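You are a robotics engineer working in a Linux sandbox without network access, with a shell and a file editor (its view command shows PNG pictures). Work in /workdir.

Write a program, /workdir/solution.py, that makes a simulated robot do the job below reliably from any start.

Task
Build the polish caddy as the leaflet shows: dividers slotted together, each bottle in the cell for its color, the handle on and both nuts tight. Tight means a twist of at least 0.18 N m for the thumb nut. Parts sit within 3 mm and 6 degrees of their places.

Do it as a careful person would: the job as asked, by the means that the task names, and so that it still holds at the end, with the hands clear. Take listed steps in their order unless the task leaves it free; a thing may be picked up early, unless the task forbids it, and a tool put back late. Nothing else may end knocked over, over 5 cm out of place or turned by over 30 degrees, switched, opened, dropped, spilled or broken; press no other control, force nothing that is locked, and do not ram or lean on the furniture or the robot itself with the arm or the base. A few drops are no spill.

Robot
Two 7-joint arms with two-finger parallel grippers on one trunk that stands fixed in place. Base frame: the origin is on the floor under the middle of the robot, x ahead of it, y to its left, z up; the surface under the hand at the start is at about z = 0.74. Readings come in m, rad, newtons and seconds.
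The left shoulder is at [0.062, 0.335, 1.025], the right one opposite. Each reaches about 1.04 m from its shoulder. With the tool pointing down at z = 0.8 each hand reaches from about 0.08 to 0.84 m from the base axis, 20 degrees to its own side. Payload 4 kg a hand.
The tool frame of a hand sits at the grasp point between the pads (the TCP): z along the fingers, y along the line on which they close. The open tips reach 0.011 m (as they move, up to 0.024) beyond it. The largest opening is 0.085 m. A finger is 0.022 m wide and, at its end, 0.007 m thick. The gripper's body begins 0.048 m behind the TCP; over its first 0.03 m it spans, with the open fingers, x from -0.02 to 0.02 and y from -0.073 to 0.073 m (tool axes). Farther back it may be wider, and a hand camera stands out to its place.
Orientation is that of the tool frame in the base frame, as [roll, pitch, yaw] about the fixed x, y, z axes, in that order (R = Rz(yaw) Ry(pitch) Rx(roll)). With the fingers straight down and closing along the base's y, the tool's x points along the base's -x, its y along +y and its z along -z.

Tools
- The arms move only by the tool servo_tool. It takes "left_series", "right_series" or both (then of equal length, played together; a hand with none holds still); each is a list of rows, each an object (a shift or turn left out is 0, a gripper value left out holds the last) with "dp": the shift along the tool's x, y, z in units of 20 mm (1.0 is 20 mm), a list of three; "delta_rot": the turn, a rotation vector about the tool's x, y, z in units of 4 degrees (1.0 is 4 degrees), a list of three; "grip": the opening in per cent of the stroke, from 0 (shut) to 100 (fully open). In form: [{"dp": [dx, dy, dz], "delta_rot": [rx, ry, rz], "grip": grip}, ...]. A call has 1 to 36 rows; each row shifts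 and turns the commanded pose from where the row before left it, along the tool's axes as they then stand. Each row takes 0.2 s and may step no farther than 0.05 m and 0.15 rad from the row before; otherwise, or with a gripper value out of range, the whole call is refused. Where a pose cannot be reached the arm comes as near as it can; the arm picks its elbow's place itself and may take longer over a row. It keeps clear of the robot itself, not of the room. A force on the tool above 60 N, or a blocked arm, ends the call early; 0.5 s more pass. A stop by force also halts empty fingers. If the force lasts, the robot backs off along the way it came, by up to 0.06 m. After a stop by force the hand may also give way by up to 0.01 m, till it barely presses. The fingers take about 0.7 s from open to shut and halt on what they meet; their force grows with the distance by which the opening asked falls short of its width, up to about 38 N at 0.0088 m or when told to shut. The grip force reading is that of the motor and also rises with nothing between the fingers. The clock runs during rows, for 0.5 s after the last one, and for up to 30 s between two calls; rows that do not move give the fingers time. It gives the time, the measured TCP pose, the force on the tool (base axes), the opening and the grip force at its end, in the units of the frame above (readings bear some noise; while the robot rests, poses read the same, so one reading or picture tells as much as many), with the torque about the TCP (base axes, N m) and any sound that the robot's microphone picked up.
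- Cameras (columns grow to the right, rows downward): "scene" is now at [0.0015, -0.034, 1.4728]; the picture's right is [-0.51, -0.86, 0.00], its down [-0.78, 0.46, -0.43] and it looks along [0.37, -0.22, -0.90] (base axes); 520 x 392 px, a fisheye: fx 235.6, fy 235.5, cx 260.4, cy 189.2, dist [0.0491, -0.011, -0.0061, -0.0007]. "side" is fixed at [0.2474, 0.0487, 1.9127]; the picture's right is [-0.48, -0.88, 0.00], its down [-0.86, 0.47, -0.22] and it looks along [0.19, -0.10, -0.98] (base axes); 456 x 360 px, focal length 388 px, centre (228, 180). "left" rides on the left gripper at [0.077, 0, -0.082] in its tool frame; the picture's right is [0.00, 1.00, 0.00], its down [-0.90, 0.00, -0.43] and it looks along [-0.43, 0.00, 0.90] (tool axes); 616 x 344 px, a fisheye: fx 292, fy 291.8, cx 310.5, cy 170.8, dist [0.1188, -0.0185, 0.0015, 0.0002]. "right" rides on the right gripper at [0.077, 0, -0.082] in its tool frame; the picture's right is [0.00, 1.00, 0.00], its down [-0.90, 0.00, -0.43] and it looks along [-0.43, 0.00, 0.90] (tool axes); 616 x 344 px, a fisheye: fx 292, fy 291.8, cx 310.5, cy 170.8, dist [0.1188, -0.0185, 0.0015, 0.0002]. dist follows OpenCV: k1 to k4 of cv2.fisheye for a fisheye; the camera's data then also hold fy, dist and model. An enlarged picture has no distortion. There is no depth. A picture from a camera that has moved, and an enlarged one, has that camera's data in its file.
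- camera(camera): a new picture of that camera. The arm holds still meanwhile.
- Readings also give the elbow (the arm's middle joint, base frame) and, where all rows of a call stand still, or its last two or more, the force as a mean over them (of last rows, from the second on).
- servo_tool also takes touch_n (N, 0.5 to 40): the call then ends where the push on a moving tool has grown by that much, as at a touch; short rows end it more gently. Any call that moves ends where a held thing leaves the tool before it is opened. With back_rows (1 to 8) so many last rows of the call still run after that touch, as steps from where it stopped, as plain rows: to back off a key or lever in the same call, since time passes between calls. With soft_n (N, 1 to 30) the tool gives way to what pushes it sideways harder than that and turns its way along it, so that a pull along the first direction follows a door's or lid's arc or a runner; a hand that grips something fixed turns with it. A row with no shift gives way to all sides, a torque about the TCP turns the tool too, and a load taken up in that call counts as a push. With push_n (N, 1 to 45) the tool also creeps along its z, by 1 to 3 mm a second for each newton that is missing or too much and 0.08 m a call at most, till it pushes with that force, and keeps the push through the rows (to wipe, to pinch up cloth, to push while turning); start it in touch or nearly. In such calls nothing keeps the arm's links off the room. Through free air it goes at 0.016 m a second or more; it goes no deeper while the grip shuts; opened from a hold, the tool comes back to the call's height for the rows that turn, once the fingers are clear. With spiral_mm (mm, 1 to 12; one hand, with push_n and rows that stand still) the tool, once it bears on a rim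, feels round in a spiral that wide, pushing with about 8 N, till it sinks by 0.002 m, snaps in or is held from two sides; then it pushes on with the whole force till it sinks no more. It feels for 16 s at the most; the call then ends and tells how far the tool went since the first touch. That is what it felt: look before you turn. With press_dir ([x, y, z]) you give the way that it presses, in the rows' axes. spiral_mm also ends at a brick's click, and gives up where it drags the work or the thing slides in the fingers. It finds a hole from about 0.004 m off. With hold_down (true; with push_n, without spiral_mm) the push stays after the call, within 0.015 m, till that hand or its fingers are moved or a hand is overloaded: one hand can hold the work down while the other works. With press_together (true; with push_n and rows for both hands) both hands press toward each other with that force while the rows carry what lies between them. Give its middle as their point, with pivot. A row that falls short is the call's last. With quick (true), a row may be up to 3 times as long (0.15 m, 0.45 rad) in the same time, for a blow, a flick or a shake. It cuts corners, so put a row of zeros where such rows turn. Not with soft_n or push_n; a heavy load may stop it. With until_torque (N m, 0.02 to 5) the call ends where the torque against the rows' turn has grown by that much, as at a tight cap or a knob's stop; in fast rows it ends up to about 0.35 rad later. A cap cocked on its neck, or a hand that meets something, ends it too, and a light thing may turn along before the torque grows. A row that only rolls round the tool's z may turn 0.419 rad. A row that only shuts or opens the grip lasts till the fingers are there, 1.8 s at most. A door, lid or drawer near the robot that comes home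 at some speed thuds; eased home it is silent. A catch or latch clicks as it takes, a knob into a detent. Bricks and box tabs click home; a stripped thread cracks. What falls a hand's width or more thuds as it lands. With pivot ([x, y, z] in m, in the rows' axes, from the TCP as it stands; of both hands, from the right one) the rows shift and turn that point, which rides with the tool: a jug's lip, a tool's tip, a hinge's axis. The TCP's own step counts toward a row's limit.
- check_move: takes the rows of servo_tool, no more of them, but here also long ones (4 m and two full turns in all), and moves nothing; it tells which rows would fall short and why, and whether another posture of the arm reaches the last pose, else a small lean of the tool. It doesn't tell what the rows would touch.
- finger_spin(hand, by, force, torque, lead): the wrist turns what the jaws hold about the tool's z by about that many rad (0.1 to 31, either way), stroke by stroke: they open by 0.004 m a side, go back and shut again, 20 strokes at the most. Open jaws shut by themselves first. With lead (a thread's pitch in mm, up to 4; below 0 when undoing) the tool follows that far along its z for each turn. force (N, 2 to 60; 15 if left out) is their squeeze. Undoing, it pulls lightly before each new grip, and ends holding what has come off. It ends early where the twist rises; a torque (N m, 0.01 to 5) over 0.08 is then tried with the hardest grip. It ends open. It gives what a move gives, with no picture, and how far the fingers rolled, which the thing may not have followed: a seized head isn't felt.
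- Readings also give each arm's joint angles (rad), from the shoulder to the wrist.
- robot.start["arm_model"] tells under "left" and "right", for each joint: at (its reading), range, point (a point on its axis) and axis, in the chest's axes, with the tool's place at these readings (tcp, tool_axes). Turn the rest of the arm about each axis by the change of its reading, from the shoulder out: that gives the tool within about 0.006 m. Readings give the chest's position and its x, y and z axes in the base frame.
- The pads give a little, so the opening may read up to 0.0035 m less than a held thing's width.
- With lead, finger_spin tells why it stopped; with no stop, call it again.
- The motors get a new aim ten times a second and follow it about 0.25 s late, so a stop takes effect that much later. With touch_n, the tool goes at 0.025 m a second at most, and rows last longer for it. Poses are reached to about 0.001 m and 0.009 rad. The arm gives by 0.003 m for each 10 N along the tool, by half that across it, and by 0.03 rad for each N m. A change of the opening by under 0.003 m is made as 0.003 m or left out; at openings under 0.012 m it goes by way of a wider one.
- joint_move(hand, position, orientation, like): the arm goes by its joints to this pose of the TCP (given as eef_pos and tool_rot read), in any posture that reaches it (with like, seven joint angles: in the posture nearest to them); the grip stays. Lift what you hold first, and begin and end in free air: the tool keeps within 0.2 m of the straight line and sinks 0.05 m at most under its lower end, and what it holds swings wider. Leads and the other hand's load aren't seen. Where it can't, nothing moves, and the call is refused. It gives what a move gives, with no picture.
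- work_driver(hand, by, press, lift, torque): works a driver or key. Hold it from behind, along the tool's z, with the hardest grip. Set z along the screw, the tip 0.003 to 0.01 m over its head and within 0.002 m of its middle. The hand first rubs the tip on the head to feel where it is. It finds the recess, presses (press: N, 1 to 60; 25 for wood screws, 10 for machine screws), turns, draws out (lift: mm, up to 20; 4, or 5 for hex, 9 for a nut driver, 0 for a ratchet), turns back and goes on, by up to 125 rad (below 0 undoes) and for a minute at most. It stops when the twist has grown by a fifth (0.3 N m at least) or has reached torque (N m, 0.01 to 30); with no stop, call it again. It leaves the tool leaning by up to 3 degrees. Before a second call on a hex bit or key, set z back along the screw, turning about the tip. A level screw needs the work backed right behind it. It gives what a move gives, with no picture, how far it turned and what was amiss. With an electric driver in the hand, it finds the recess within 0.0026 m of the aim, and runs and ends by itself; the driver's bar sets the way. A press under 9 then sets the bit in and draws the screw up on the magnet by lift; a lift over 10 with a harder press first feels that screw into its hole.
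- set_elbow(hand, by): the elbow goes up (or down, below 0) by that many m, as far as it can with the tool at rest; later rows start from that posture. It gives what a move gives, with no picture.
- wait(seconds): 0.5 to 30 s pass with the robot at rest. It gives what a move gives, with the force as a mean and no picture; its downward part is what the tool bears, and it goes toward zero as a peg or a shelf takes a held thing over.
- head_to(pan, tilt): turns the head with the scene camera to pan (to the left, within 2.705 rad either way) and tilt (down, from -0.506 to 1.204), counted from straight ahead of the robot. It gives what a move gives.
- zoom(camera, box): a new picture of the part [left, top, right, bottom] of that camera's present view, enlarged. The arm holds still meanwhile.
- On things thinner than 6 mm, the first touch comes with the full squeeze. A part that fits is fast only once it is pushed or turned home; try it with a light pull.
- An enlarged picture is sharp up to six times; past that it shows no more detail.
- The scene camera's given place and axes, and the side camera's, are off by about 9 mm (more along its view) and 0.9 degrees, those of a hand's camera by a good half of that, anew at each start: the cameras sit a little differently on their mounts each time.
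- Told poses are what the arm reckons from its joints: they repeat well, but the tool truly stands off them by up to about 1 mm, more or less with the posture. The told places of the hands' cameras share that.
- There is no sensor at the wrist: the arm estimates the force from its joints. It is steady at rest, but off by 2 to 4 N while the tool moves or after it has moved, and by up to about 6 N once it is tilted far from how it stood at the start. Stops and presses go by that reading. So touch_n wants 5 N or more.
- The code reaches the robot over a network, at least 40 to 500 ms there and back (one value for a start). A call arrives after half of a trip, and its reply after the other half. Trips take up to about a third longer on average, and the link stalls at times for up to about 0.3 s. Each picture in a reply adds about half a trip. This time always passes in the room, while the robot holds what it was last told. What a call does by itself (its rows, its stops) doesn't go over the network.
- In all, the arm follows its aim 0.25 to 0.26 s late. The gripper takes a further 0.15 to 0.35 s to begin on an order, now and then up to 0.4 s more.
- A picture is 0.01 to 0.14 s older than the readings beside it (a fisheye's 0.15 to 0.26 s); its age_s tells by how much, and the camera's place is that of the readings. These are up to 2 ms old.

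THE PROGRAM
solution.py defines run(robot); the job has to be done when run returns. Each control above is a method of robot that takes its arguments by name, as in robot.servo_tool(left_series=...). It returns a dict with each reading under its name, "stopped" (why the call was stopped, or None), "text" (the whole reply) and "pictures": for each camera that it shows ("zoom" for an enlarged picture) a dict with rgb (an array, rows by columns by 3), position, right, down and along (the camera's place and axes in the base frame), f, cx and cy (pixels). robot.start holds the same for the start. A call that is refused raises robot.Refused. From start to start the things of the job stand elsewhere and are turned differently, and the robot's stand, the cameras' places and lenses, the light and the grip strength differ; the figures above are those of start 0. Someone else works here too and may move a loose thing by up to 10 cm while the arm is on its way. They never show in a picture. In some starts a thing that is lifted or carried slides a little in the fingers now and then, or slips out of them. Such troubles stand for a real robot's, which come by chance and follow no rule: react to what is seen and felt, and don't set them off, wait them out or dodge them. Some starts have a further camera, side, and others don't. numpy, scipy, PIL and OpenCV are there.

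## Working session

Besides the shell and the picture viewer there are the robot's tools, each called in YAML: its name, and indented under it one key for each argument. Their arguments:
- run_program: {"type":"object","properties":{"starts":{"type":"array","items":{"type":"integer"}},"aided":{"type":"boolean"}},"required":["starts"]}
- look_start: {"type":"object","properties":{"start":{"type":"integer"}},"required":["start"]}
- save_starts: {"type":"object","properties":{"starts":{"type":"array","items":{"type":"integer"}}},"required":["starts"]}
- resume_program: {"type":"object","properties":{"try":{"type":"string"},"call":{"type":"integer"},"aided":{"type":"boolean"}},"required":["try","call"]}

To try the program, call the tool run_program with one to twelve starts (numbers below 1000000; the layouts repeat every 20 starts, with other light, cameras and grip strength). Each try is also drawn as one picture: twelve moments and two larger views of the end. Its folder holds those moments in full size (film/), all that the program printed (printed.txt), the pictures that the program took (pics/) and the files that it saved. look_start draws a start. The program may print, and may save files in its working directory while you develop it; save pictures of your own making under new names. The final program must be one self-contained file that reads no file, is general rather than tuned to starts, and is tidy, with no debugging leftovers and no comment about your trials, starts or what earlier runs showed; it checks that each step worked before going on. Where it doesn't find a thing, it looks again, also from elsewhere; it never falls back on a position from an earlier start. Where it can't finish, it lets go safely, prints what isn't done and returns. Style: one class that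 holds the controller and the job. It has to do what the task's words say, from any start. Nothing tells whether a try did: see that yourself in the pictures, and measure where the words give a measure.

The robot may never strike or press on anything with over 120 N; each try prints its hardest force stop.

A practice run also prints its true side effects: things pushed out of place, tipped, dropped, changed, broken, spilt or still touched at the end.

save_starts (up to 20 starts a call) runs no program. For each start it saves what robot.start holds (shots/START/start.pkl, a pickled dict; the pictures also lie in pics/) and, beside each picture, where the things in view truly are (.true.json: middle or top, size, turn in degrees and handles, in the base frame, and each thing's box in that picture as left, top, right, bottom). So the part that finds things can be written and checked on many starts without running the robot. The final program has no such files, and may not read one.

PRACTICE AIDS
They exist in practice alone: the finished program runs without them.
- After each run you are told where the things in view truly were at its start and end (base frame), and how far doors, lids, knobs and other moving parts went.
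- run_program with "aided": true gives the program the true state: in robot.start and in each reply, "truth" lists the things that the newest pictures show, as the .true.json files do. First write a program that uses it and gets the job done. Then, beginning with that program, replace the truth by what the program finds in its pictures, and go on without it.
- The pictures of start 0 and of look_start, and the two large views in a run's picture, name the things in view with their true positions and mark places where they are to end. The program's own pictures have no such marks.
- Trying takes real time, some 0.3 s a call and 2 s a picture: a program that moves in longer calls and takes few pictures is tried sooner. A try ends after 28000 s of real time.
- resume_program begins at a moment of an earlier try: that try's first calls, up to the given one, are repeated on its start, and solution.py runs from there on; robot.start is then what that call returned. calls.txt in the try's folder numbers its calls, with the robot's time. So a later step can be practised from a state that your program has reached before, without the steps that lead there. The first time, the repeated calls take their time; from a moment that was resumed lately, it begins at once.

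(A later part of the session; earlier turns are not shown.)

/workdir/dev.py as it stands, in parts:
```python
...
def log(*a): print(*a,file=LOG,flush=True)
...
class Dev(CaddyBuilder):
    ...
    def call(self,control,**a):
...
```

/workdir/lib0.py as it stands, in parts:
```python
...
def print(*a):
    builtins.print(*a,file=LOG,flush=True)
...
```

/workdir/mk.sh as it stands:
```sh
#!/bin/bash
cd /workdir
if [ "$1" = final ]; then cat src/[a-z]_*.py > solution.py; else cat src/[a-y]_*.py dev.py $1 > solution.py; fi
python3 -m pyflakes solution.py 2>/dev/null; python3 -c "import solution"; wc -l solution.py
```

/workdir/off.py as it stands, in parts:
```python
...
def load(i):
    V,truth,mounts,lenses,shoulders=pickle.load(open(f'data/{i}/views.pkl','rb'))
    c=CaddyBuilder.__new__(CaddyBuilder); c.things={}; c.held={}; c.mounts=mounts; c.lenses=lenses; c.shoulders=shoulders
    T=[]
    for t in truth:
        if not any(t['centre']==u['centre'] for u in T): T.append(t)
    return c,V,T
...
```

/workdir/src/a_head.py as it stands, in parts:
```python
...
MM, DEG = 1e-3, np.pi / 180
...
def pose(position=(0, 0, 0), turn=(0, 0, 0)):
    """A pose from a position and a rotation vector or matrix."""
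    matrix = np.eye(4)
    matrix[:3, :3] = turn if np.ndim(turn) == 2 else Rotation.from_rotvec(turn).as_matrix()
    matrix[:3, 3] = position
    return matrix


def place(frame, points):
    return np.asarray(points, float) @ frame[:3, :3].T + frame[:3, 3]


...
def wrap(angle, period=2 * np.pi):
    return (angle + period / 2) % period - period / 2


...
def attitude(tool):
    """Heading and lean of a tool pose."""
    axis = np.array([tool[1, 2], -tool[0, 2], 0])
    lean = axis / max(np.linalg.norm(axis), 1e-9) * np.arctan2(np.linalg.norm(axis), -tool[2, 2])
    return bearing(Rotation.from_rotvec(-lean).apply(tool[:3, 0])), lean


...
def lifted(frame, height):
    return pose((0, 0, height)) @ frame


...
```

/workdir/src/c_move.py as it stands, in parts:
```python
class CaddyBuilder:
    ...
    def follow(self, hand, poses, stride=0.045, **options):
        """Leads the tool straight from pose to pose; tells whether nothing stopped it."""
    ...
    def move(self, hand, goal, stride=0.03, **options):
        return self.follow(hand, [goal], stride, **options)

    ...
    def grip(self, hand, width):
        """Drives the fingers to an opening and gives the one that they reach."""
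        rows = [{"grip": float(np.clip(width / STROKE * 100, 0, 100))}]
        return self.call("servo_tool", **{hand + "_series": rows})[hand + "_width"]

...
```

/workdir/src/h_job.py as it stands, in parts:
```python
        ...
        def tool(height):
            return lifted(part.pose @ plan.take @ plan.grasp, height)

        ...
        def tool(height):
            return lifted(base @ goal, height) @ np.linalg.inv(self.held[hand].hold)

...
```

```bash
cd /workdir && cat src/h_job.py src/z_run.py dev.py ev.py lg.sh
```

```text
    # ---- Carrying parts ----

    def holding(self, hand):
        """Tells whether a hand still has its part, and forgets one that is gone."""
        grip = self.held.get(hand)
        if grip and abs(self.state[hand + "_width"] - grip.part.width) > min(0.5 * grip.part.width, 3.5 * MM):
            del self.held[hand]
        return hand in self.held

    def withdraw(self, hand):
        """Opens the fingers a little and rises clear."""
        self.held.pop(hand, None)
        self.grip(hand, self.state[hand + "_width"] + 9 * MM)
        self.move(hand, self.within_reach(hand, lifted(self.tool(hand), 0.06)), 0.012)

    def pick(self, part, plan):
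        """Takes a part, looking at it on the way down; tells whether the hand has it."""
        hand, carrier, planned = plan.hand, part.on or part, part.pose

        def tool(height):
            return lifted(part.pose @ plan.take @ plan.grasp, height)

        self.grip(hand, part.opening)
        if not self.travel(hand, tool(0.08)):
            return False
        for height, reach in ((0.04, 10 * MM), (0, 4 * MM)):
            view = self.portrait(hand, carrier, 0.03)
            view.play = play(0.5, 0.05)
            found = self.confirm([view], carrier, reach) or self.locate([view], carrier)
            if not found or np.abs(part.pose - planned)[:3, 3].max() > 0.012:
                return False
            if self.lower(hand, tool(height)) > 2 * MM:
                self.move(hand, lifted(self.tool(hand), 0.05))
                return False
        self.grip(hand, 0)
        self.held[hand] = Record(part=part, grasp=plan.grasp, hold=np.linalg.inv(plan.grasp), origin=part.pose @ plan.take)
        if not self.holding(hand):
            self.withdraw(hand)
            return False
        part.on = None
        self.move(hand, lifted(self.tool(hand), 0.03), 0.006)
        return self.holding(hand)

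    def lower(self, hand, goal):
        """Goes down to a pose until something is felt; gives the height that is left."""
        for _ in range(3):
            before = self.tool(hand)[2, 3]
            if self.move(hand, goal, 0.005, touch_n=7) or before - self.tool(hand)[2, 3] < 1.5 * MM:
                break
        return self.tool(hand)[2, 3] - goal[2, 3]

    def gauge(self, hand, part, reach):
        """Fits a part and the base to pictures from all three cameras; gives the base's pose as this hand sees it."""
        hull = corners(part.pieces)
        points = np.vstack([place(part.pose, hull), place(self.base.pose @ part.goal, hull)])
        views = [self.look(name, points, 0.045 if name == hand else 0.07) for name in sorted(self.mounts, key=hand.__eq__)]
        views[-1].play = play(0.05, 0.01)
        base = Record(pieces=self.base.pieces, pose=self.base.pose, play=play((5, 5, 1), (0.2, 0.2, 2)))
        if self.holding(hand):
            pivot, give = self.tool(hand) @ pose((0, 0, 0.013)), play((5, 0.7, 5), (*part.sway, 0.5))
        else:
            pivot, give = part.pose, play((2, 2, 4), 2)
        offset = np.linalg.inv(pivot) @ part.pose
        body = Record(pieces=moved(part.pieces, offset), pose=pivot, play=give)
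        self.fit(views, [base, body], [thing for thing in self.others(part) if thing is not self.base],
                 np.geomspace(reach, 0.8 * MM, 5))
        if base.match < 0.4 or body.match < 0.3 or body.seen < 15:
            return None
        self.note(self.base, flat(base.pose))
        part.pose = body.pose @ offset
        if hand in self.held:
            self.held[hand].hold = np.linalg.inv(self.tool(hand)) @ part.pose
        return base.pose

    def insert(self, hand, part, goal):
        """Lines the held part up over its goal on the base and lets it down; tells whether it went in."""
        def tool(height):
            return lifted(base @ goal, height) @ np.linalg.inv(self.held[hand].hold)

        def ease(height):
            """Down in short steps, each of which takes out what the last one missed."""
            steps = [height + step for step in (5 * MM, 2.5 * MM, 0)]
            return all(self.holding(hand) and self.lower(hand, tool(step)) < 1.5 * MM for step in steps)

        base = self.base.pose
        for height, reach in ((part.depth + 0.009, 12 * MM), (part.depth + 0.0015, 3 * MM)):
            if (base := self.gauge(hand, part, reach)) is None or not ease(height):
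                return False
        if part.kind == "divider":
            self.lower(hand, tool(part.depth - 4 * MM))
            if (base := self.gauge(hand, part, 3 * MM)) is None:
                return False
            if np.abs(between(base @ goal, part.pose)[3:]).max() > 1.2 * DEG or part.pose[2, 3] > (base @ goal)[2, 3] + part.depth - 2 * MM:
                return False
        return self.holding(hand) and self.lower(hand, tool(part.landing - 5 * MM)) < 9 * MM

    def seat(self, part, plan):
        """Takes the held part to its place on the base and leaves it there."""
        hand, goal = plan.hand, part.goal @ plan.put
        for _ in range(3):
            hover = lifted(self.base.pose @ goal, part.depth + 0.04) @ np.linalg.inv(self.held[hand].hold)
            if np.linalg.norm((hover - self.tool(hand))[:2, 3]) > 0.02:
                there = self.travel(hand, hover)
            else:
                there = self.move(hand, lifted(self.tool(hand), hover[2, 3] - self.tool(hand)[2, 3]), 0.01)
            if not (self.holding(hand) and there):
                return
            if self.insert(hand, part, goal):
                part.on, part.offset = self.base, goal
                self.note(self.base, self.base.pose)
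                tight = part.kind != "nut" or self.screw(hand, part)
                self.withdraw(hand)
                part.done = self.sits(hand, part) and tight
                return
            if not self.holding(hand):
                return

    def sits(self, hand, part):
        """Looks whether a part is in its place, and notes where it is."""
        base = self.gauge(hand, part, 5 * MM)
        if base is None:
            part.on = part.on if part.kind == "nut" else None
            return False
        part.offset = np.linalg.inv(base) @ part.pose
        self.note(self.base, self.base.pose)
        miss = between(part.goal, part.offset)
        tilt = np.arccos(min(part.offset[2, 2], 1))
        return np.hypot(*miss[:2]) < 3.5 * MM and miss[2] < 3 * MM and tilt < 3 * DEG

    def set_down(self, hand, frame):
        """Stands the held part on the table or its carrier."""
        grip = self.held[hand]
        self.travel(hand, lifted(frame, 0.03) @ np.linalg.inv(grip.hold))
        self.lower(hand, lifted(frame, -0.006) @ np.linalg.inv(grip.hold))
        self.withdraw(hand)
        self.note(grip.part, frame)

    # ---- Tightening a nut ----

    def screw(self, hand, part):
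        """Runs the held nut down its stud stroke by stroke, until two strokes in a row feel it tight; tells whether they did.

        The arm's torque reading is rough, so the highest readings of a stroke are set against those of one with open fingers.
        """
        def nut(turn, rise):
            return self.base.pose @ part.offset @ pose((0, 0, max(rise, 0)), (0, 0, turn))

        def turn_to(end):
            start = wrap(attitude(self.tool(hand))[0] - attitude(nut(0, 0) @ hold)[0])
            turns = np.linspace(start, end, int(abs(end - start) / 0.135) + 2)[1:]
            self.follow(hand, [nut(turn, height + lead * (turn - first)) @ hold for turn in turns])
            return self.state[hand + "_ft_torque"][2]

        def twist():
            torques = sorted(turn_to(end) for end in np.linspace(first, last, 12)[1:])
            return np.mean(torques[-4:])

        def room(way):
            turns = way * np.arange(0, 61, 5) * DEG
            free = takewhile(lambda turn: self.effort(hand, nut(turn, 0) @ planned, maps, loose) < np.inf, turns)
            return way * max(np.abs(list(free)), default=0)

        planned, maps = self.held.pop(hand).grasp, self.terrain(part, MARGINS[1:2])
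        height, lead, loose = part.landing, THREAD / (2 * np.pi), part.width + 8 * MM
        hold, first, last = np.linalg.inv(nut(0, height)) @ self.tool(hand), max(room(1), 20 * DEG), min(room(-1), -20 * DEG)
        idle, tight = None, 0
        for stroke in range(int(1.7 * part.landing / lead / (first - last))):
            turn_to(first)
            if height < 1.2 * MM and idle is None:
                idle = twist()
                turn_to(first)
            self.grip(hand, 0)
            if idle is None:
                turn_to(last)
            else:
                tight = tight + 1 if self.note_twist(twist() - idle, height) > TIGHT else 0
            if tight == 2:
                return True
            self.grip(hand, loose)
            height, hold = height - lead * (first - last), planned
            if stroke % 6 == 0:
                part.pose = nut(0, height)
                self.gauge(hand, part, 3 * MM)
        return False

    # ---- The job ----

    def install(self, part):
        for _ in range(8):
            self.refresh(part.on or part)
            plan = self.plan(part)
            if not (self.holding(plan.hand) or self.pick(part, plan)):
                continue
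            if plan.stop is None:
                self.seat(part, plan)
            else:
                self.set_down(plan.hand, plan.stop @ plan.put)
            if part.done or (part.kind == "nut" and part.on):  # a nut on its thread would lift the base
                return
        raise RuntimeError(f"the {part.name} does not go into its place")

    def build(self):
        try:
            self.survey()
            for part in self.parts:
                self.install(part)
        except (RuntimeError, self.robot.Refused) as trouble:
            print(f"Stopped: {trouble}.")
        for hand in HANDS:
            if self.holding(hand):
                self.set_down(hand, self.held[hand].origin)
            self.rest(hand)
        left = [part.name for part in self.parts if not part.done]
        print(f"Not done: {', '.join(left)}." if left else "The caddy is built.")


def run(robot):
    CaddyBuilder(robot).build()

import pickle, time, traceback
LOG=open('log.txt','a'); np.set_printoptions(precision=2,suppress=True,linewidth=220)
def log(*a): print(*a,file=LOG,flush=True)
def mm(v): v=np.array(v,float); return np.r_[v[:3]/MM,v[3:]/DEG].round(2)
def tilt(f): return np.degrees(np.arccos(min(f[2,2],1)))
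def where(f): return f'({f[0,3]*1e3:.1f},{f[1,3]*1e3:.1f},{(f[2,3]-TABLE)*1e3:.1f},{bearing(f[:3,0])/DEG:.1f})'
class Dev(CaddyBuilder):
    known=[]; surveyed=False; n=0; calls=0; last=None; pics=0
    def call(self,control,**a):
        r=super().call(control,**a); self.calls+=1
        h='left' if 'left_series' in a else 'right'
        if r.get('stopped') or r.get('sound') or 'until_torque' in a:
            log(f'     #{self.calls} t{r["time_s"]:.0f} {h} z{(r[h+"_eef_pos"][2]-TABLE)*1e3:.1f} hd{attitude(self.tool(h))[0]/DEG:.0f} w{r[h+"_width"]*1e3:.1f} F{r[h+"_ft_force"]} T{r[h+"_ft_torque"]}',str(r.get('stopped'))[:150],r.get('sound') or '')
        for t in r.get('truth') or []:
            x=np.array(t['centre'])
            if not any(n==t['name'] and np.abs(x-y).max()<0.004 for n,y in self.known) and not any(np.linalg.norm(self.tool(h)[:3,3]-x)<0.11 for h in self.held):
                self.known.append((t['name'],x))
                if self.surveyed: log('   TRUTH',self.calls,t['name'],t['centre'],t['yaw'],t['tilt'])
        if control=='joint_move': log('   joint_move',a['hand'])
        return r
    def shot(self,tag,views,things,raw=False):
        ims=[]
        for v in views:
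            im=np.ascontiguousarray(v.rgb[:,:,::-1]).copy()
            for t in things:
                for p in t.pieces:
                    uv,d=self.pixels(v,place(t.pose,p.points))
                    if d.min()>0.01 and np.abs(uv).max()<5e3: cv2.polylines(im,[np.round(cv2.convexHull(uv.astype(np.float32))*16).astype(np.int32)],True,(0,255,0),1,cv2.LINE_AA,4)
            ims.append(cv2.resize(im,(520,520),interpolation=cv2.INTER_AREA))
        self.n+=1; cv2.imwrite(f'{self.n:03d}_{tag}.jpg',np.hstack(ims)); return self.n
    def fit(self,views,things,scenery,reaches,mounts=()):
        before=[Record(**{k:x for k,x in vars(v).items() if k not in('tints','likenesses','ground')}) for v in views],[Record(**vars(t)) for t in things],[Record(pieces=t.pieces,pose=t.pose,name=t.name) for t in scenery],reaches
        r=super().fit(views,things,scenery,reaches,mounts); self.last=views,things,before; return r
    def dump(self,n): pickle.dump(self.last[2],open(f'{n:03d}.pkl','wb'))
    def gauge(self,hand,part,reach):
        p0=part.pose; r=super().gauge(hand,part,reach); views,(base,body),before=self.last
        n=self.shot('gauge_'+part.name.replace(' ','_'),views,[base,body]); self.dump(n)
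        g=min((base.pose@part.goal@s for s in part.symmetries),key=lambda f:-f[:3,0]@part.pose[:3,0])
        log(f'  [{n}] #{self.calls} gauge {"ok" if r is not None else "FAIL"} base {base.match:.2f}/{base.seen:.0f} {mm(between(before[1][0].pose,base.pose))[[0,1,2,5]]} body {body.match:.2f}/{body.seen:.0f} {mm(between(before[1][1].pose,body.pose))} rel {mm(between(g,part.pose))}')
        return r
    def confirm(self,views,thing,reach):
        p0=thing.pose; r=super().confirm(views,thing,reach); t=self.last[1][0]
        if len(views)==1 or not r:
            n=self.shot('confirm_'+thing.name.replace(' ','_'),self.last[0],[t]); self.dump(n)
            log(f'  [{n}] #{self.calls} confirm {thing.name} {r} {t.match:.2f}/{t.seen:.0f} moved {mm(between(p0,thing.pose))[[0,1,5]]}')
        return r
    def locate(self,views,thing):
        r=super().locate(views,thing); log('  locate',thing.name,r,where(thing.pose) if r else ''); return r
    def calibrate(self):
        m=dict(self.mounts); r=super().calibrate(); log('calibrate',r is not None,where(self.base.pose),*[mm(between(m[k],self.mounts[k])) for k in m]); return r
    def lettering(self,view,frame):
        r=super().lettering(view,frame)
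        if r is not None: log(f'  lettering {view.name} {bearing(frame[:3,0])/DEG:.0f} {r:.3f}')
        return r
    def survey(self):
        super().survey(); self.surveyed=True; log('SURVEY',self.state['time_s'],where(self.base.pose),where(self.rack.pose))
    def overview(self):
        self.views=super().overview(); return self.views
    def refresh(self,wanted):
        super().refresh(wanted); self.shot('over',self.views,list(self.things.values()))
    def plan(self,part):
        p=super().plan(part); log(f'PLAN #{self.calls} t{self.state["time_s"]:.0f} {part.name} at {where(part.pose)} {p.hand} lean {np.linalg.norm(attitude(p.grasp)[1])/DEG:.0f} effort {p.effort:.1f}','' if p.stop is None else 'stop '+where(p.stop)); return p
    def pick(self,part,plan):
        r=super().pick(part,plan); log(f'  #{self.calls} pick',r,self.state[plan.hand+'_width']); return r
    def travel(self,hand,goal):
        r=super().travel(hand,goal); e=mm(between(goal,self.tool(hand)))
        if not r or np.abs(e[:3]).max()>3 or np.abs(e[3:]).max()>1.5: log('  TRAVEL',hand,r,e,np.degrees(self.state[hand+'_joint angles']).round())
        return r
    def lower(self,hand,goal):
        r=super().lower(hand,goal)
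        if hand in self.held and VERBOSE: log('      lower',mm(between(goal,self.tool(hand))))
        return r
    def insert(self,hand,part,goal):
        r=super().insert(hand,part,goal); log(f'  #{self.calls} insert',r,f'height {(part.pose-self.base.pose@goal)[2,3]*1e3:.1f}'); return r
    def sits(self,hand,part):
        r=super().sits(hand,part); log('  sits',r); return r
    def screw(self,hand,part):
        r=super().screw(hand,part); log('  screw',r); return r
    def note_twist(self,t,height): log(f'   twist {t:.2f} counted {height*1e3:.2f} grip',self.state['left_gripper_force'],self.state['right_gripper_force']); return t
    def rest(self,hand):
        q=np.degrees(self.state[hand+'_joint angles']).round(); n=self.calls; super().rest(hand)
        if self.calls>n and abs(q[2])>25: log('   rest',hand,q,np.degrees(self.state[hand+'_joint angles']).round())
VERBOSE=True
def run(robot):
    c=Dev(robot); t0=time.time()
    try: c.build()
    except Exception: log(traceback.format_exc()); print(traceback.format_exc()[-400:])
    log('END',c.state['time_s'],c.calls,time.time()-t0,[p.name for p in c.parts if not p.done])
import sys,re,glob
# ev.py RUN [starts] : anomalies only
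run=sys.argv[1]; fs=[f'runs/{run}_start{i}/log.txt' for i in sys.argv[2:]] or sorted(glob.glob(f'runs/{run}_start*/log.txt'),key=lambda f:int(re.search(r'start(\d+)',f)[1]))
for f in fs:
    out=[]; part=''; last=None; surveyed=False
    def add(s):
        global last
        if part!=last: out.append(f'|{part}:'); last=part
        out.append(s)
    for l in open(f):
        l=l.strip()
        if l.startswith('SURVEY'): surveyed=True
        if m:=re.match(r'PLAN #(\d+) t\d+ (.*) at .*?\) (\w)',l):
            p=m[2].replace(' bottle','').replace('short divider ','s').replace(' divider','').replace(' ','')
            if p==part: add('again'+m[3].upper()+m[1])
            part=p
            if 'stop' in l: add('relay')
        elif m:=re.match(r'\[(\d+)\].*confirm (.*) False ([\d.]+)',l): add(f'c!{m[2].split()[0]}[{m[1]}]{m[3]}')
        elif m:=re.match(r'\[(\d+)\].*gauge FAIL base ([\d.]+).*body ([\d.]+)',l): add(f'g![{m[1]}]{m[2]}/{m[3]}')
        elif m:=re.match(r'#\d+ insert False height (.*)',l): add(f'ins!{float(m[1]):.0f}')
        elif 'pick False' in l: add('pick!')
        elif 'sits False' in l: add('sits!')
        elif 'screw False' in l: add('screw!')
        elif m:=re.match(r'locate (.*) (True|False)',l):
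            if surveyed or m[2]=='False': add(f'loc{"+" if m[2]=="True" else "!"}{m[1].split()[0]}')
        elif l.startswith('calibrate False'): add('cal!')
        elif l.startswith('TRAVEL') and 'False' in l: add('travel!')
        elif 'left the tool' in l: add('DROP'+l.split()[0])
        elif 'thud' in l or 'crack' in l: add('SOUND'+l.split()[0])
        elif l.startswith('#') and 'stopped' in l and 'changed' not in l: add('STOP'+l.split()[0])
        elif 'Traceback' in l: add('CRASH')
        elif l.startswith('END'): out.append('END '+' '.join(x[:5] for x in l.split()[1:4]))
    s=' '.join(out); s=re.sub(r'( \S+)\1+',lambda m:m[1]+'*%d'%(len(m[0])//len(m[1])),s)
    print(re.search(r'start(\d+)',f)[1],s[:900])
#!/bin/bash
# lg.sh RUN : condensed log
grep -v "  lower\|locate.*True" runs/$1/log.txt | sed -E 's/stopped in row ([0-9]+) \([a-z]+ hand\): the force on the tool changed.*/touch r\1/; s/ +/ /g; s/\[ /[/g' | cut -c1-${2:-190}
```

```bash
cd /workdir && ./lg.sh 022_start3 220 | tail -n 40; ls runs/022_start3 | tail -30
```

```text
 TRUTH 313 short divider [0.539, -0.107, 0.773] 2.0 0
 [40] #318 gauge ok base 0.84/1232 [0.01 0.14 -0.09 -0.01] body 0.53/162 [0.43 -0.77 1.14 0.17 -0.28 -0.12] rel [0.28 -0.75 1.22 0.14 -0.28 -0.11]
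 sits True
PLAN #327 t376 short divider 3 at (419.8,125.7,8.0,-72.9) right lean 0 effort 4.6 
 [42] #332 confirm rack True 0.81/303 moved [0.5 0.25 0.1 ]
 [43] #335 confirm rack True 0.58/269 moved [0.4 0.72 -0.12]
 #338 pick True 0.0029
 [44] #345 gauge ok base 0.77/1252 [0.38 -0.88 -0.3 0.07] body 0.79/207 [-0.12 -0.51 -0.29 0.3 0.81 -0.09] rel [1.74 0.86 64.7 0.39 -0.96 -0.04]
 [45] #352 gauge ok base 0.81/1005 [0.15 0.08 -0.15 -0.05] body 0.80/196 [0.01 0.1 -1.06 -0.18 -0.93 -0.06] rel [-0.49 -0.11 32.85 -0.09 1.07 0.19]
 [46] #360 gauge ok base 0.81/980 [0.05 -0.13 -0.11 -0.04] body 0.71/140 [-0.23 0.01 0.02 -0.05 0.07 0.05] rel [-0.22 0.16 20.32 -0.15 0.01 0.06]
 #361 t421 right z56.5 hd1 w2.9 F[-1.4, 0.5, 2.3] T[0.1, 0.06, -0.03] touch r6
 #362 t422 right z56.5 hd1 w2.9 F[-0.8, 0.7, 0.9] T[0.04, 0.02, 0.04] touch r2
 #362 insert True height 0.8
 TRUTH 363 short divider [0.54, -0.148, 0.773] -179.0 0
 [47] #368 gauge ok base 0.83/1177 [-0.12 -0.05 -0.24 0.07] body 0.57/187 [0.01 0.35 0.83 0.7 0.21 -0.33] rel [0.02 0.23 1.06 0.7 0.14 -0.4 ]
 sits True
 rest right [5. 40. -27. 92. 21. 54. -37.] [-54. 20. -10. 78. -21. 98. -58.]
PLAN #377 t435 short divider 4 at (385.8,236.8,8.0,-72.6) right lean 0 effort 4.8 
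 [49] #382 confirm rack True 0.59/200 moved [0.1 -0.03 -0.38]
 [50] #385 confirm rack True 0.90/183 moved [-0.01 0.15 0.06]
 #388 pick False 0.0
 #389 t460 right z87.4 hd107 w0.0 F[0.6, 1.0, -0.9] T[-0.01, 0.17, -0.14] stopped in row 1 (right hand): the held thing left the tool; the commanded pose is now the measured one 
 TRUTH 389 short divider [0.385, 0.232, 0.767] -73.0 11
 TRAVEL right False [-486.65 159.18 597.55 38.61 9.91 146.97] [44. 63. -40. 55. 37. 74. 29.]
 rest right [44. 63. -40. 55. 37. 73. 29.] [44. 63. -40. 54. 37. 74. 30.]
 [51] #396 confirm handle's stand False 0.38/742 moved [-0. -0. 0.]
 [52] #396 confirm short divider 4 False 0.44/22 moved [-0. 0. 0.]
 [53] #396 confirm pink bottle False 0.09/64 moved [-0. 0. 0.]
 [54] #396 confirm purple bottle False 0.15/102 moved [0. 0. 0.]
 [55] #396 confirm blue bottle False 0.22/88 moved [0. 0. -0.]
 [56] #396 confirm green bottle False 0.19/88 moved [-0. 0. 0.]
 [57] #396 confirm teal bottle False 0.00/66 moved [-0. 0. -0.]
 locate handle's stand False 
 locate short divider 4 False 
 locate short divider 4 False 
 locate short divider 4 False 
 locate short divider 4 False 
 locate short divider 4 False 
 locate short divider 4 False 
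END 517.6 417 673.6932504177094 ['short divider 4', 'pink bottle', 'purple bottle', 'blue bottle', 'white bottle', 'black bottle', 'red bottle', 'orange bottle', 'yellow bottle', 'green bottle', 'teal bottle', 'handle', 
046.pkl
046_gauge_short_divider_3.jpg
047.pkl
047_gauge_short_divider_3.jpg
048_over.jpg
049.pkl
049_confirm_rack.jpg
050.pkl
050_confirm_rack.jpg
051.pkl
051_confirm_handle's_stand.jpg
052.pkl
052_confirm_short_divider_4.jpg
053.pkl
053_confirm_pink_bottle.jpg
054.pkl
054_confirm_purple_bottle.jpg
055.pkl
055_confirm_blue_bottle.jpg
056.pkl
056_confirm_green_bottle.jpg
057.pkl
057_confirm_teal_bottle.jpg
calls.txt
film
film.png
log.txt
pics
printed.txt
solution.py
```

```bash
cd /workdir && python3 ev.py 022
```

```text
1 |nut1: DROP#933 g![111]0.10/0.00 g![112]0.08/0.00 g![113]0.10/0.00 screw! g![114]0.13/0.00 sits! c!base[115]0.15 loc+base |nut2: DROP#1358 END 1880. 1395 2156.
2 END 2370. 1342 2584.
3 |s1: ins!24*3 againL180 ins!24 |s2: ins!23 ins!24 |s4: pick! DROP#389 travel! c!handle's[51]0.38 c!short[52]0.44 c!pink[53]0.09 c!purple[54]0.15 c!blue[55]0.22 c!green[56]0.19 c!teal[57]0.00 loc!handle's loc!short*6 END 517.6 417 673.6
4 |s3: ins!25*3 againL278 END 1804. 1242 2068.
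5 |long: ins!21 |nut1: ins!16 ins!17*2 againL863 ins!17*3 againL919 ins!17*3 againL975 ins!17*2 ins!16 againL1032 ins!24 ins!17*2 againL1080 ins!16*3 againL1137 ins!16*2 ins!17 againL1193 ins!16*3 END 1865. 1252 1994.
6 |s3: ins!24 ins!25 |handle: ins!11 |nut1: DROP#1006 g![119]0.15/0.00 g![120]0.12/0.00 g![121]0.12/0.00 screw! g![122]0.10/0.00 sits! c!base[123]0.13 loc+base END 1980. 1488 2216.
7 |s2: ins!24 |s3: ins!24 |nut1: g![119]0.38/0.47 screw! |nut2: ins!15 DROP#1544 STOP#1553 g![133]0.06/0.45 sits! END 2569. 1564 3030.
8 |long: ins!27 |s2: ins!20 |s4: ins!25 ins!20 |handle: ins!16 |nut1: ins!14 |nut2: DROP#1307 g![137]0.02/0.00 g![138]0.03/0.00 g![139]0.03/0.00 screw! g![140]0.03/0.00 sits! END 2233. 1577 2556.
9 |nut2: g![123]0.25/0.21 END 2124. 1287 2387.
10 |s2: ins!25 |s3: ins!24*3 againR298 |s4: ins!24*3 againR420 END 1806. 1328 2178.
11 |s4: ins!19 |nut1: STOP#1044 STOP#1047 STOP#1050 g![116]0.36/0.00 g![117]0.09/0.00 g![118]0.12/0.00 g![119]0.12/0.00 g![120]0.12/0.00 screw! g![121]0.09/0.00 sits! c!base[122]0.09 loc+base END 2634. 1693 2785.
12 |s3: ins!22*2 ins!23 againR278 |s4: ins!22 |black: c!black[75]0.44 loc!black pick! againR576 c!black[78]0.42 loc!black pick! againR592 c!black[81]0.42 loc!black pick! againR608 c!black[84]0.42 loc!black pick! againR624 c!black[87]0.41 loc!black pick! againR640 c!black[90]0.41 loc!black pick! againR656 |nut2: c!nut[145]0.44 loc+nut END 1807. 1410 2109.
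```

View /workdir/runs/022_start3/050_confirm_rack.jpg

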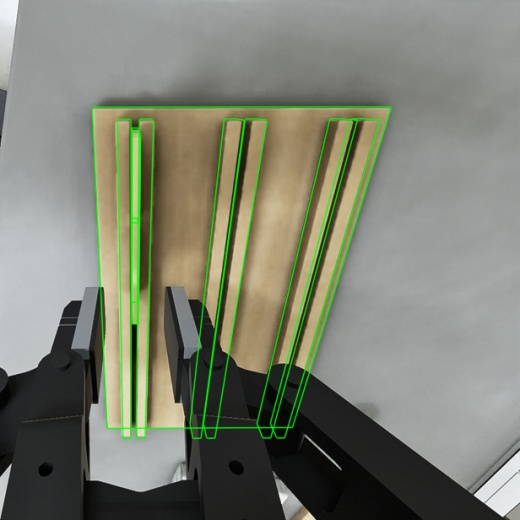

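```bash
cd /workdir && sed -n 380,396p runs/022_start3/calls.txt | cut -c1-260; ls runs/022_start3/pics | tail -32 | head -14
```

```text
380 448.7 s servo_tool
381 449.8 s wait
382 449.9 s zoom
383 452.4 s servo_tool
384 453.5 s wait
385 453.6 s zoom
386 456.0 s servo_tool
387 457.2 s servo_tool
388 458.9 s servo_tool
389 459.7 s servo_tool
390 461.5 s servo_tool
391 462.6 s wait
392 462.7 s zoom
393 462.8 s zoom
394 463.0 s zoom
395 463.1 s zoom
396 463.3 s zoom
412_zoom.json
412_zoom.png
413_zoom.json
413_zoom.png
414_zoom.json
414_zoom.png
415_zoom.json
415_zoom.png
421_zoom.json
421_zoom.png
424_zoom.json
424_zoom.png
431_zoom.json
431_zoom.png
```

```bash
cd /workdir && ls runs/022_start3/film; cat runs/022_start3/printed.txt | tail -5; ls runs/022_start3/pics | grep -n "^3[89]\|^40" | tr '\n' ' '; grep -n TRUTH runs/022_start3/log.txt | tail -3; sed -n '/PLAN #377/,/#389/p' runs/022_start3/log.txt | cut -c1-200
```

```text
00_0s.png
01_23s.png
02_51s.png
03_79s.png
04_116s.png
05_147s.png
06_179s.png
07_221s.png
08_272s.png
09_338s.png
10_416s.png
11_518s.png
Stopped: the short divider 4 is not to be found.
Not done: short divider 4, pink bottle, purple bottle, blue bottle, white bottle, black bottle, red bottle, orange bottle, yellow bottle, green bottle, teal bottle, handle, nut 1, nut 2.
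299:380_zoom.json 300:380_zoom.png 301:381_zoom.json 302:381_zoom.png 303:382_zoom.json 304:382_zoom.png 305:387_zoom.json 306:387_zoom.png 307:388_zoom.json 308:388_zoom.png 309:389_zoom.json 310:389_zoom.png 311:396_zoom.json 312:396_zoom.png 313:397_zoom.json 314:397_zoom.png 315:398_zoom.json 316:398_zoom.png 317:404_zoom.json 318:404_zoom.png 319:405_zoom.json 320:405_zoom.png 321:406_zoom.json 322:406_zoom.png 156:   TRUTH 313 short divider [0.539, -0.107, 0.773] 2.0 0
177:   TRUTH 363 short divider [0.54, -0.148, 0.773] -179.0 0
186:   TRUTH 389 short divider [0.385, 0.232, 0.767] -73.0 11
PLAN #377 t435 short divider 4 at (385.8,236.8,8.0,-72.6) right lean 0 effort 4.8 
  [49] #382 confirm rack True 0.59/200 moved [ 0.1  -0.03 -0.38]
  [50] #385 confirm rack True 0.90/183 moved [-0.01  0.15  0.06]
  #388 pick False 0.0
     #389 t460 right z87.4 hd107 w0.0 F[0.6, 1.0, -0.9] T[-0.01, 0.17, -0.14] stopped in row 1 (right hand): the held thing left the tool; the commanded pose is now the measured one 
```

View /workdir/runs/022_start3/052_confirm_short_divider_4.jpg

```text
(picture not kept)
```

```bash
cd /workdir && cat x_tq.py; cat x_nut.py | head -40; ls runs | tail -30; for d in runs/020* runs/021*; do echo $d; tail -n 50 $d/log.txt | cut -c1-200; done | head -120
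```

```text
def run(robot):
    c=Dev.__new__(Dev); c.robot=robot; c.state=robot.start; c.held={}; hand='left'
    t0=c.tool(hand); S=pose(place(t0,(0,0,0.018))); h0=attitude(t0)[0]; D=[]
    def at(a,dz=0): return lifted(S@pose(turn=(0,0,a*DEG))@np.linalg.inv(S)@t0,dz)
    def arc(b,step,dz):
        a=wrap(attitude(c.tool(hand))[0]-h0)/DEG
        c.follow(hand,[at(x,dz) for x in np.linspace(a,b,int(abs(b-a)/step)+2)[1:]])
    def snap(k):
        s=c.state; p=c.call('zoom',camera=hand,box=[265,190,355,280])['pictures']['zoom']
        D.append(dict(k=k,a=wrap(attitude(c.tool(hand))[0]-h0)/DEG,w=s['left_width'],F=s['left_ft_force'],T=s['left_ft_torque'],p=p,tool=c.tool(hand),sound=s.get('sound')))
    for k in range(3):
        dz=-min(0.25*k,0.8)*MM
        c.grip(hand,0.034); arc(0,7.7,dz); snap(k); c.grip(hand,0); snap(k)
        for b in np.arange(-3,-91,-3): arc(b,4,dz); snap(k)
        c.grip(hand,0.034); snap(k)
    c.move(hand,lifted(c.tool(hand),0.05)); pickle.dump((D,S),open('D.pkl','wb'))
class Nuts(Dev):
    def install(self,part):
        if part.kind in('handle','nut'): super().install(part)
    def screw(self,hand,part):
        log('  landed',where(self.tool(hand)),self.state[hand+'_ft_force']); 
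        keep=part.offset
        self.gauge(hand,part,3*MM)
        r=super().screw(hand,part)
        def still():
            s=self.call('wait',seconds=1.0); log(f'    still hd{attitude(self.tool(hand))[0]/DEG:.1f}',s[hand+'_ft_force'],s[hand+'_ft_torque'],s.get('sound'),s['text'][-80:] if 'crack' in s['text'] else '')
        still()
        if part.name=='nut 2' and r:
            S=self.base.pose@keep
            for k in range(16):
                self.follow(hand,[S@pose(turn=(0,0,-1.5*DEG))@np.linalg.inv(S)@self.tool(hand)]); still()
        self.grip(hand,part.width+8*MM); still()
        return r
def run(robot):
    c=Nuts(robot); t0=time.time()
    try: c.build()
    except Exception: log(traceback.format_exc()); print(traceback.format_exc()[-400:])
    log('END',c.state['time_s'],c.calls,time.time()-t0,[p.name for p in c.parts if not p.done])
015_start9
016_start13
016_start14
016_start15
016_start16
016_start17
016_start18
016_start19
017_start0
017_start1
017_start2
018_start1
018_start3
018_start4
019_start1
019_start4
020_start1
021_start1
022_start1
022_start10
022_start11
022_start12
022_start2
022_start3
022_start4
022_start5
022_start6
022_start7
022_start8
022_start9
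runs/020_start1
stroke 6 0.021
  to -22 hd-21.6 w26.7 g22.8 [-4.0, 0.6, -1.1] [-0.25, -0.37, 0.04]  
  to -45 hd-44.9 w26.7 g22.0 [-3.3, -0.7, 0.4] [0.0, -0.31, -0.02]  
  to -67 hd-66.8 w26.1 g20.5 [-3.1, 2.4, -0.6] [-0.05, -0.44, 0.13]  
  to -90 hd-90.5 w26.7 g22.0 [-3.6, 0.9, 2.9] [-0.01, -0.25, -0.15]  
  to 0 hd0.2 w33.9 g0.0 [-0.2, 0.3, -0.9] [-0.08, -0.15, -0.04]  
stroke 7 0.021
  to -22 hd-21.6 w26.7 g22.4 [-0.5, -0.4, -1.2] [-0.11, -0.21, 0.05]  
  to -45 hd-45.0 w26.7 g22.3 [-0.1, 1.1, 1.9] [0.03, -0.28, 0.07]  
  to -67 hd-67.0 w26.1 g20.3 [-0.4, -1.4, 0.8] [-0.15, -0.26, 0.08]  
  to -90 hd-90.1 w26.7 g22.1 [1.5, 1.2, -0.9] [-0.12, -0.4, -0.13]  
  to 0 hd-0.2 w33.9 g0.0 [0.2, 0.1, -2.0] [-0.02, -0.21, -0.13]  
stroke 8 0
  to -22 hd-21.2 w26.7 g37.0 [-0.7, -0.3, 2.5] [-0.37, 0.11, 0.15]  
  to -45 hd-45.1 w26.1 g36.3 [-0.9, 0.2, 0.9] [-0.07, -0.4, 0.12]  
  to -67 hd-67.6 w26.7 g36.6 [-0.9, 0.2, 0.9] [-0.13, -0.28, -0.03]  
  to -90 hd-89.7 w26.7 g36.3 [-0.3, 0.0, -0.3] [-0.12, -0.27, 0.04]  
  to 0 hd-0.2 w33.9 g0.0 [-0.2, -1.1, -1.4] [0.18, -0.32, -0.07]  
stroke 9 0
  to -22 hd-21.4 w26.7 g36.0 [-0.2, -1.7, -0.7] [-0.02, 0.03, 0.23]  
  to -45 hd-45.0 w26.1 g36.5 [-0.3, -0.2, 0.2] [-0.01, -0.27, 0.17]  
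  to -67 hd-67.2 w26.7 g36.7 [-0.8, -0.2, -0.9] [-0.01, -0.23, -0.16]  
  to -90 hd-89.8 w26.7 g36.6 [-1.8, -0.6, 0.0] [0.22, -0.51, 0.35]  
  to 0 hd0.4 w33.9 g0.1 [0.1, -0.7, -0.8] [0.05, -0.12, -0.06]  
stroke 10 0
  to -22 hd-21.3 w26.4 g36.8 [-0.4, -0.5, -0.7] [-0.15, -0.26, 0.45]  
  to -45 hd-45.6 w26.1 g36.6 [-0.6, 1.1, -2.3] [-0.34, -0.41, 0.0]  
  to -67 hd-66.9 w26.7 g36.4 [1.7, 1.3, -1.7] [-0.31, -0.25, 0.1]  
  to -90 hd-89.7 w26.7 g36.8 [0.3, -0.7, -0.3] [-0.09, -0.49, 0.29]  
time_s: 857.1
left_eef_pos: [0.5153, 0.1491, 0.7867]
left_tool_rot: [-3.138, 0.267, 0.761]
left_ft_force: [0.3, -0.7, -0.3]
left_ft_torque: [-0.09, -0.49, 0.29]
left_width: 0.0267
left_gripper_force: 36.8
left_joint angles: [0.182, 0.833, -0.093, 1.534, -0.194, 0.932, -0.881]
left_elbow: [0.3669, 0.279, 1.3081]
right_eef_pos: [0.4032, -0.5175, 1.1137]
right_tool_rot: [-3.139, 0.51, -1.775]
right_ft_force: [-0.4, -0.4, -0.2]
right_ft_torque: [-0.01, -0.13, 0.18]
right_width: 0.0853
right_gripper_force: 0.1
right_joint angles: [-0.764, 0.351, 0.089, 1.333, -0.44, 1.765, -0.941]
right_elbow: [0.161, -0.4349, 1.42]
left joints allow a turn about the tool's z of: [4.887, -2.793]
chest position: [0.0002, 0.0001, 1.0249]
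chest axes: [[1.0, 0.0, -0.0001], [0.0, 1.0, 0.0], [0.0001, 0.0, 1.0]]
head pan, tilt: [-0.15, 1.0]
runs/021_start1
```

```bash
cd /workdir && python3 -c "
import pickle,numpy as np
D,S=pickle.load(open('runs/021_start1/D.pkl','rb'))
for k in range(3):
    R=[d for d in D if d['k']==k]
    print('a',' '.join('%5.0f'%d['a'] for d in R)); print('w',' '.join('%5.1f'%(d['w']*1e3) for d in R)); print('T',' '.join('%5.2f'%d['T'][2] for d in R))
    print('Fx',' '.join('%5.1f'%d['F'][0] for d in R))
"; grep -n "twist\|screw\|gauge.*nut" runs/022_start{2,4,9,10,12}/log.txt | cut -c1-90 | awk -F: '{printf "%s ", $3} END{print ""}' | sed 's/   twist//g; s/ counted//g; s/grip//g' | cut -c1-3000
```

```text
a     0     0    -3    -6    -9   -12   -15   -18   -21   -24   -27   -30   -33   -36   -39   -42   -45   -48   -51   -54   -57   -60   -63   -66   -69   -72   -75   -78   -81   -84   -87   -90   -90
w  33.6  26.7  26.7  26.7  26.7  26.7  26.7  26.7  26.7  26.7  26.7  26.7  26.7  26.4  26.4  26.4  26.4  26.4  26.4  26.4  26.4  26.4  26.4  26.4  26.4  26.4  26.4  26.4  26.4  26.1  26.1  26.1  34.5
T -0.14 -0.15 -0.04 -0.23 -0.11 -0.04 -0.01 -0.18 -0.08  0.04  0.05 -0.10 -0.14 -0.08 -0.13 -0.14  0.00 -0.13 -0.11 -0.21  0.03 -0.15 -0.10 -0.15 -0.01  0.12 -0.01  0.03  0.01 -0.03  0.00  0.14 -0.01
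Fx  -0.2  -0.4  -0.3   0.0   0.7   0.4   0.2  -1.6  -1.7  -1.4  -0.9  -1.3  -1.3  -1.2  -1.3  -2.7  -4.2  -2.7  -1.7  -2.0  -1.7  -1.9  -2.8  -4.3  -4.8  -4.5  -5.4  -5.3  -5.0  -4.4  -3.8  -4.2  -1.8
a    -0    -0    -3    -6    -9   -12   -15   -18   -21   -24   -27   -30   -33   -36   -39   -42   -45   -48   -51   -54   -57   -60   -63   -66   -69   -72   -75   -78   -81   -84   -87   -90   -90
w  34.5  26.1  26.1  26.1  26.4  26.4  26.4  26.7  26.7  26.7  26.7  26.7  26.7  26.7  26.4  26.1  26.4  26.4  26.7  26.7  26.7  26.7  26.7  26.7  26.4  26.4  26.1  26.4  26.4  26.7  26.7  26.7  33.9
T -0.06  0.04  0.23  0.12  0.17  0.24  0.24  0.09  0.35  0.18  0.15  0.07  0.03 -0.02  0.06  0.14  0.13  0.41  0.11  0.35  0.20  0.11 -0.16 -0.09 -0.08 -0.02  0.35  0.25  0.34  0.33  0.12  0.19 -0.18
Fx  -0.5  -2.1  -5.6  -6.5  -6.7  -6.0  -5.7  -3.2  -2.6   1.5   4.2   3.6   1.9   0.0  -0.8  -4.0  -5.1  -5.5  -4.3  -7.2  -7.1  -7.6  -6.8  -6.6  -6.8  -7.1  -6.5  -6.5  -4.7  -1.5   1.6  -0.4  -0.9
a    -0    -0    -2    -6    -9   -12   -15   -18   -21   -24   -27   -30   -33   -36   -39   -42   -45   -47   -51   -54   -57   -60   -63   -66   -69   -72   -75   -78   -81   -84   -87   -90   -91
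w  33.9  26.7  26.7  26.7  26.7  26.4  26.1  26.4  26.4  26.7  26.7  26.7  26.7  26.7  26.7  26.4  26.4  26.1  26.4  26.7  26.7  26.7  26.7  26.7  26.7  26.4  26.4  26.1  26.4  26.4  26.7  26.7  33.9
T -0.13 -0.07  0.04  0.05  0.09 -0.05  0.02  0.16  0.39  0.14  0.21  0.23  0.02 -0.06  0.06 -0.26 -0.06  0.08  0.18  0.27  0.14  0.27  0.21  0.15 -0.15 -0.05  0.05  0.22  0.40  0.27  0.24  0.13 -0.21
Fx   0.3  -2.4  -5.0  -6.3  -7.3  -8.4  -8.6  -8.1  -8.9  -7.7  -7.3  -8.3  -8.5  -7.3  -7.0  -4.8  -0.6   1.1   1.1   0.6   1.1   1.1  -0.2  -0.1  -0.5  -1.3  -0.7  -1.7  -0.7   0.9   1.2  -0.5  -0.2
 0.01 1.06  0.0 28.8  0.04 0.86  0.0 29.5  -0.05 0.67  0.1 29.0  0.12 0.47  0.1 28.8  0.23 0.28  0.1 29.2  0.28 0.08  0.1 28.5   screw True  -0.03 0.96  0.2 29.0  0.12 0.67  0.2 28.9  0.19 0.38  0.1 28.8  0.18 0.08  0.0 28.9  0.14 -0.21  0.1 28.9  0.17 -0.50  0.0 28.7  0.19 -0.79  0.0 29.0  0.18 -1.08  0.1 28.2  0.31 -1.37  0.0 29.0  0.27 -1.67  0.1 28.6   screw True  0.02 0.96  42.6 0.1  0.09 0.69  43.0 0.1  0.34 0.43  42.6 0.1  0.30 0.17  42.7 0.1   screw True  0.11 0.96  0.0 42.5  0.33 0.69  0.1 42.9  0.39 0.43  0.0 42.7   screw True  0.05 1.00  0.0 34.5  0.04 0.75  0.1 33.5  0.32 0.50  0.1 34.2  0.25 0.25  0.2 33.7   screw True  -0.02 1.07  33.8 0.1  0.02 0.83  33.6 0.0  0.02 0.60  34.3 0.0  0.20 0.36  33.5 0.0  0.15 0.12  34.0 0.0  0.20 -0.11  33.7 0.1  0.20 -0.35  33.5 0.0  0.25 -0.58  34.2 0.0  0.26 -0.82  33.6 0.1   screw True  -0.03 0.94  0.0 42.2  -0.06 0.67  0.0 41.5  0.36 0.39  0.0 41.5  0.38 0.11  0.0 41.9   screw True  0.08 0.94  42.3 0.0  0.21 0.67  41.6 0.0  0.42 0.39  41.4 0.0   screw True  0.03 1.00  0.0 30.7  0.14 0.75  0.1 30.8  0.27 0.50  0.0 30.8  0.19 0.25  0.1 30.4  0.20 -0.00  0.0 30.5  0.22 -0.25  0.0 30.8  0.25 -0.50  0.0 30.7   screw True  0.03 0.94  0.1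 30.4  0.21 0.67  0.0 30.6  0.26 0.39  0.0 30.4   screw True 
```

```bash
cd /workdir && cat > x_tq2.py <<'EOF'
def run(robot):
    c=Dev.__new__(Dev); c.robot=robot; c.state=robot.start; c.held={}; hand='left'
    t0=c.tool(hand); S=pose(place(t0,(0,0,0.018))); h0=attitude(t0)[0]
    def at(a,dz=0): return lifted(S@pose(turn=(0,0,a*DEG))@np.linalg.inv(S)@t0,dz)
    def arc(b,step,dz):
        a=wrap(attitude(c.tool(hand))[0]-h0)/DEG
        c.follow(hand,[at(x,dz) for x in np.linspace(a,b,int(abs(b-a)/step)+2)[1:]])
    def T(): return c.state['left_ft_torque'][2]
    def still(sec,n):
        r=[]
        for _ in range(n): c.call('wait',seconds=sec); r.append(T())
        return r
    for k in range(9):
        dz=-min(0.25*k,0.4)*MM
        c.grip(hand,0.034); arc(0,7.7,dz); c.grip(hand,0 if k%3!=2 else 0.021); W=[c.state['left_width']]; TT=[]
        for b in np.arange(-5,-91,-5):
            arc(b,7,dz); W.append(c.state['left_width']); TT.append(T())
            if W[-1]-min(W)>0.45*MM: break
        log(k,'grip',c.state['left_gripper_force'],'W',np.array(W)*1e3,'T',np.array(TT))
        a=still(0.5,4); a2=still(2,2); f=c.state['left_ft_force']; c.grip(hand,0.034); t=T(); b=still(0.5,4); b2=still(2,2)
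        log('    loaded',a,a2,f,'open',t,b,b2,c.state['left_ft_force'])
    c.move(hand,lifted(c.tool(hand),0.05))
EOF
./mk.sh x_tq2.py
```

```text
1295 solution.py
```

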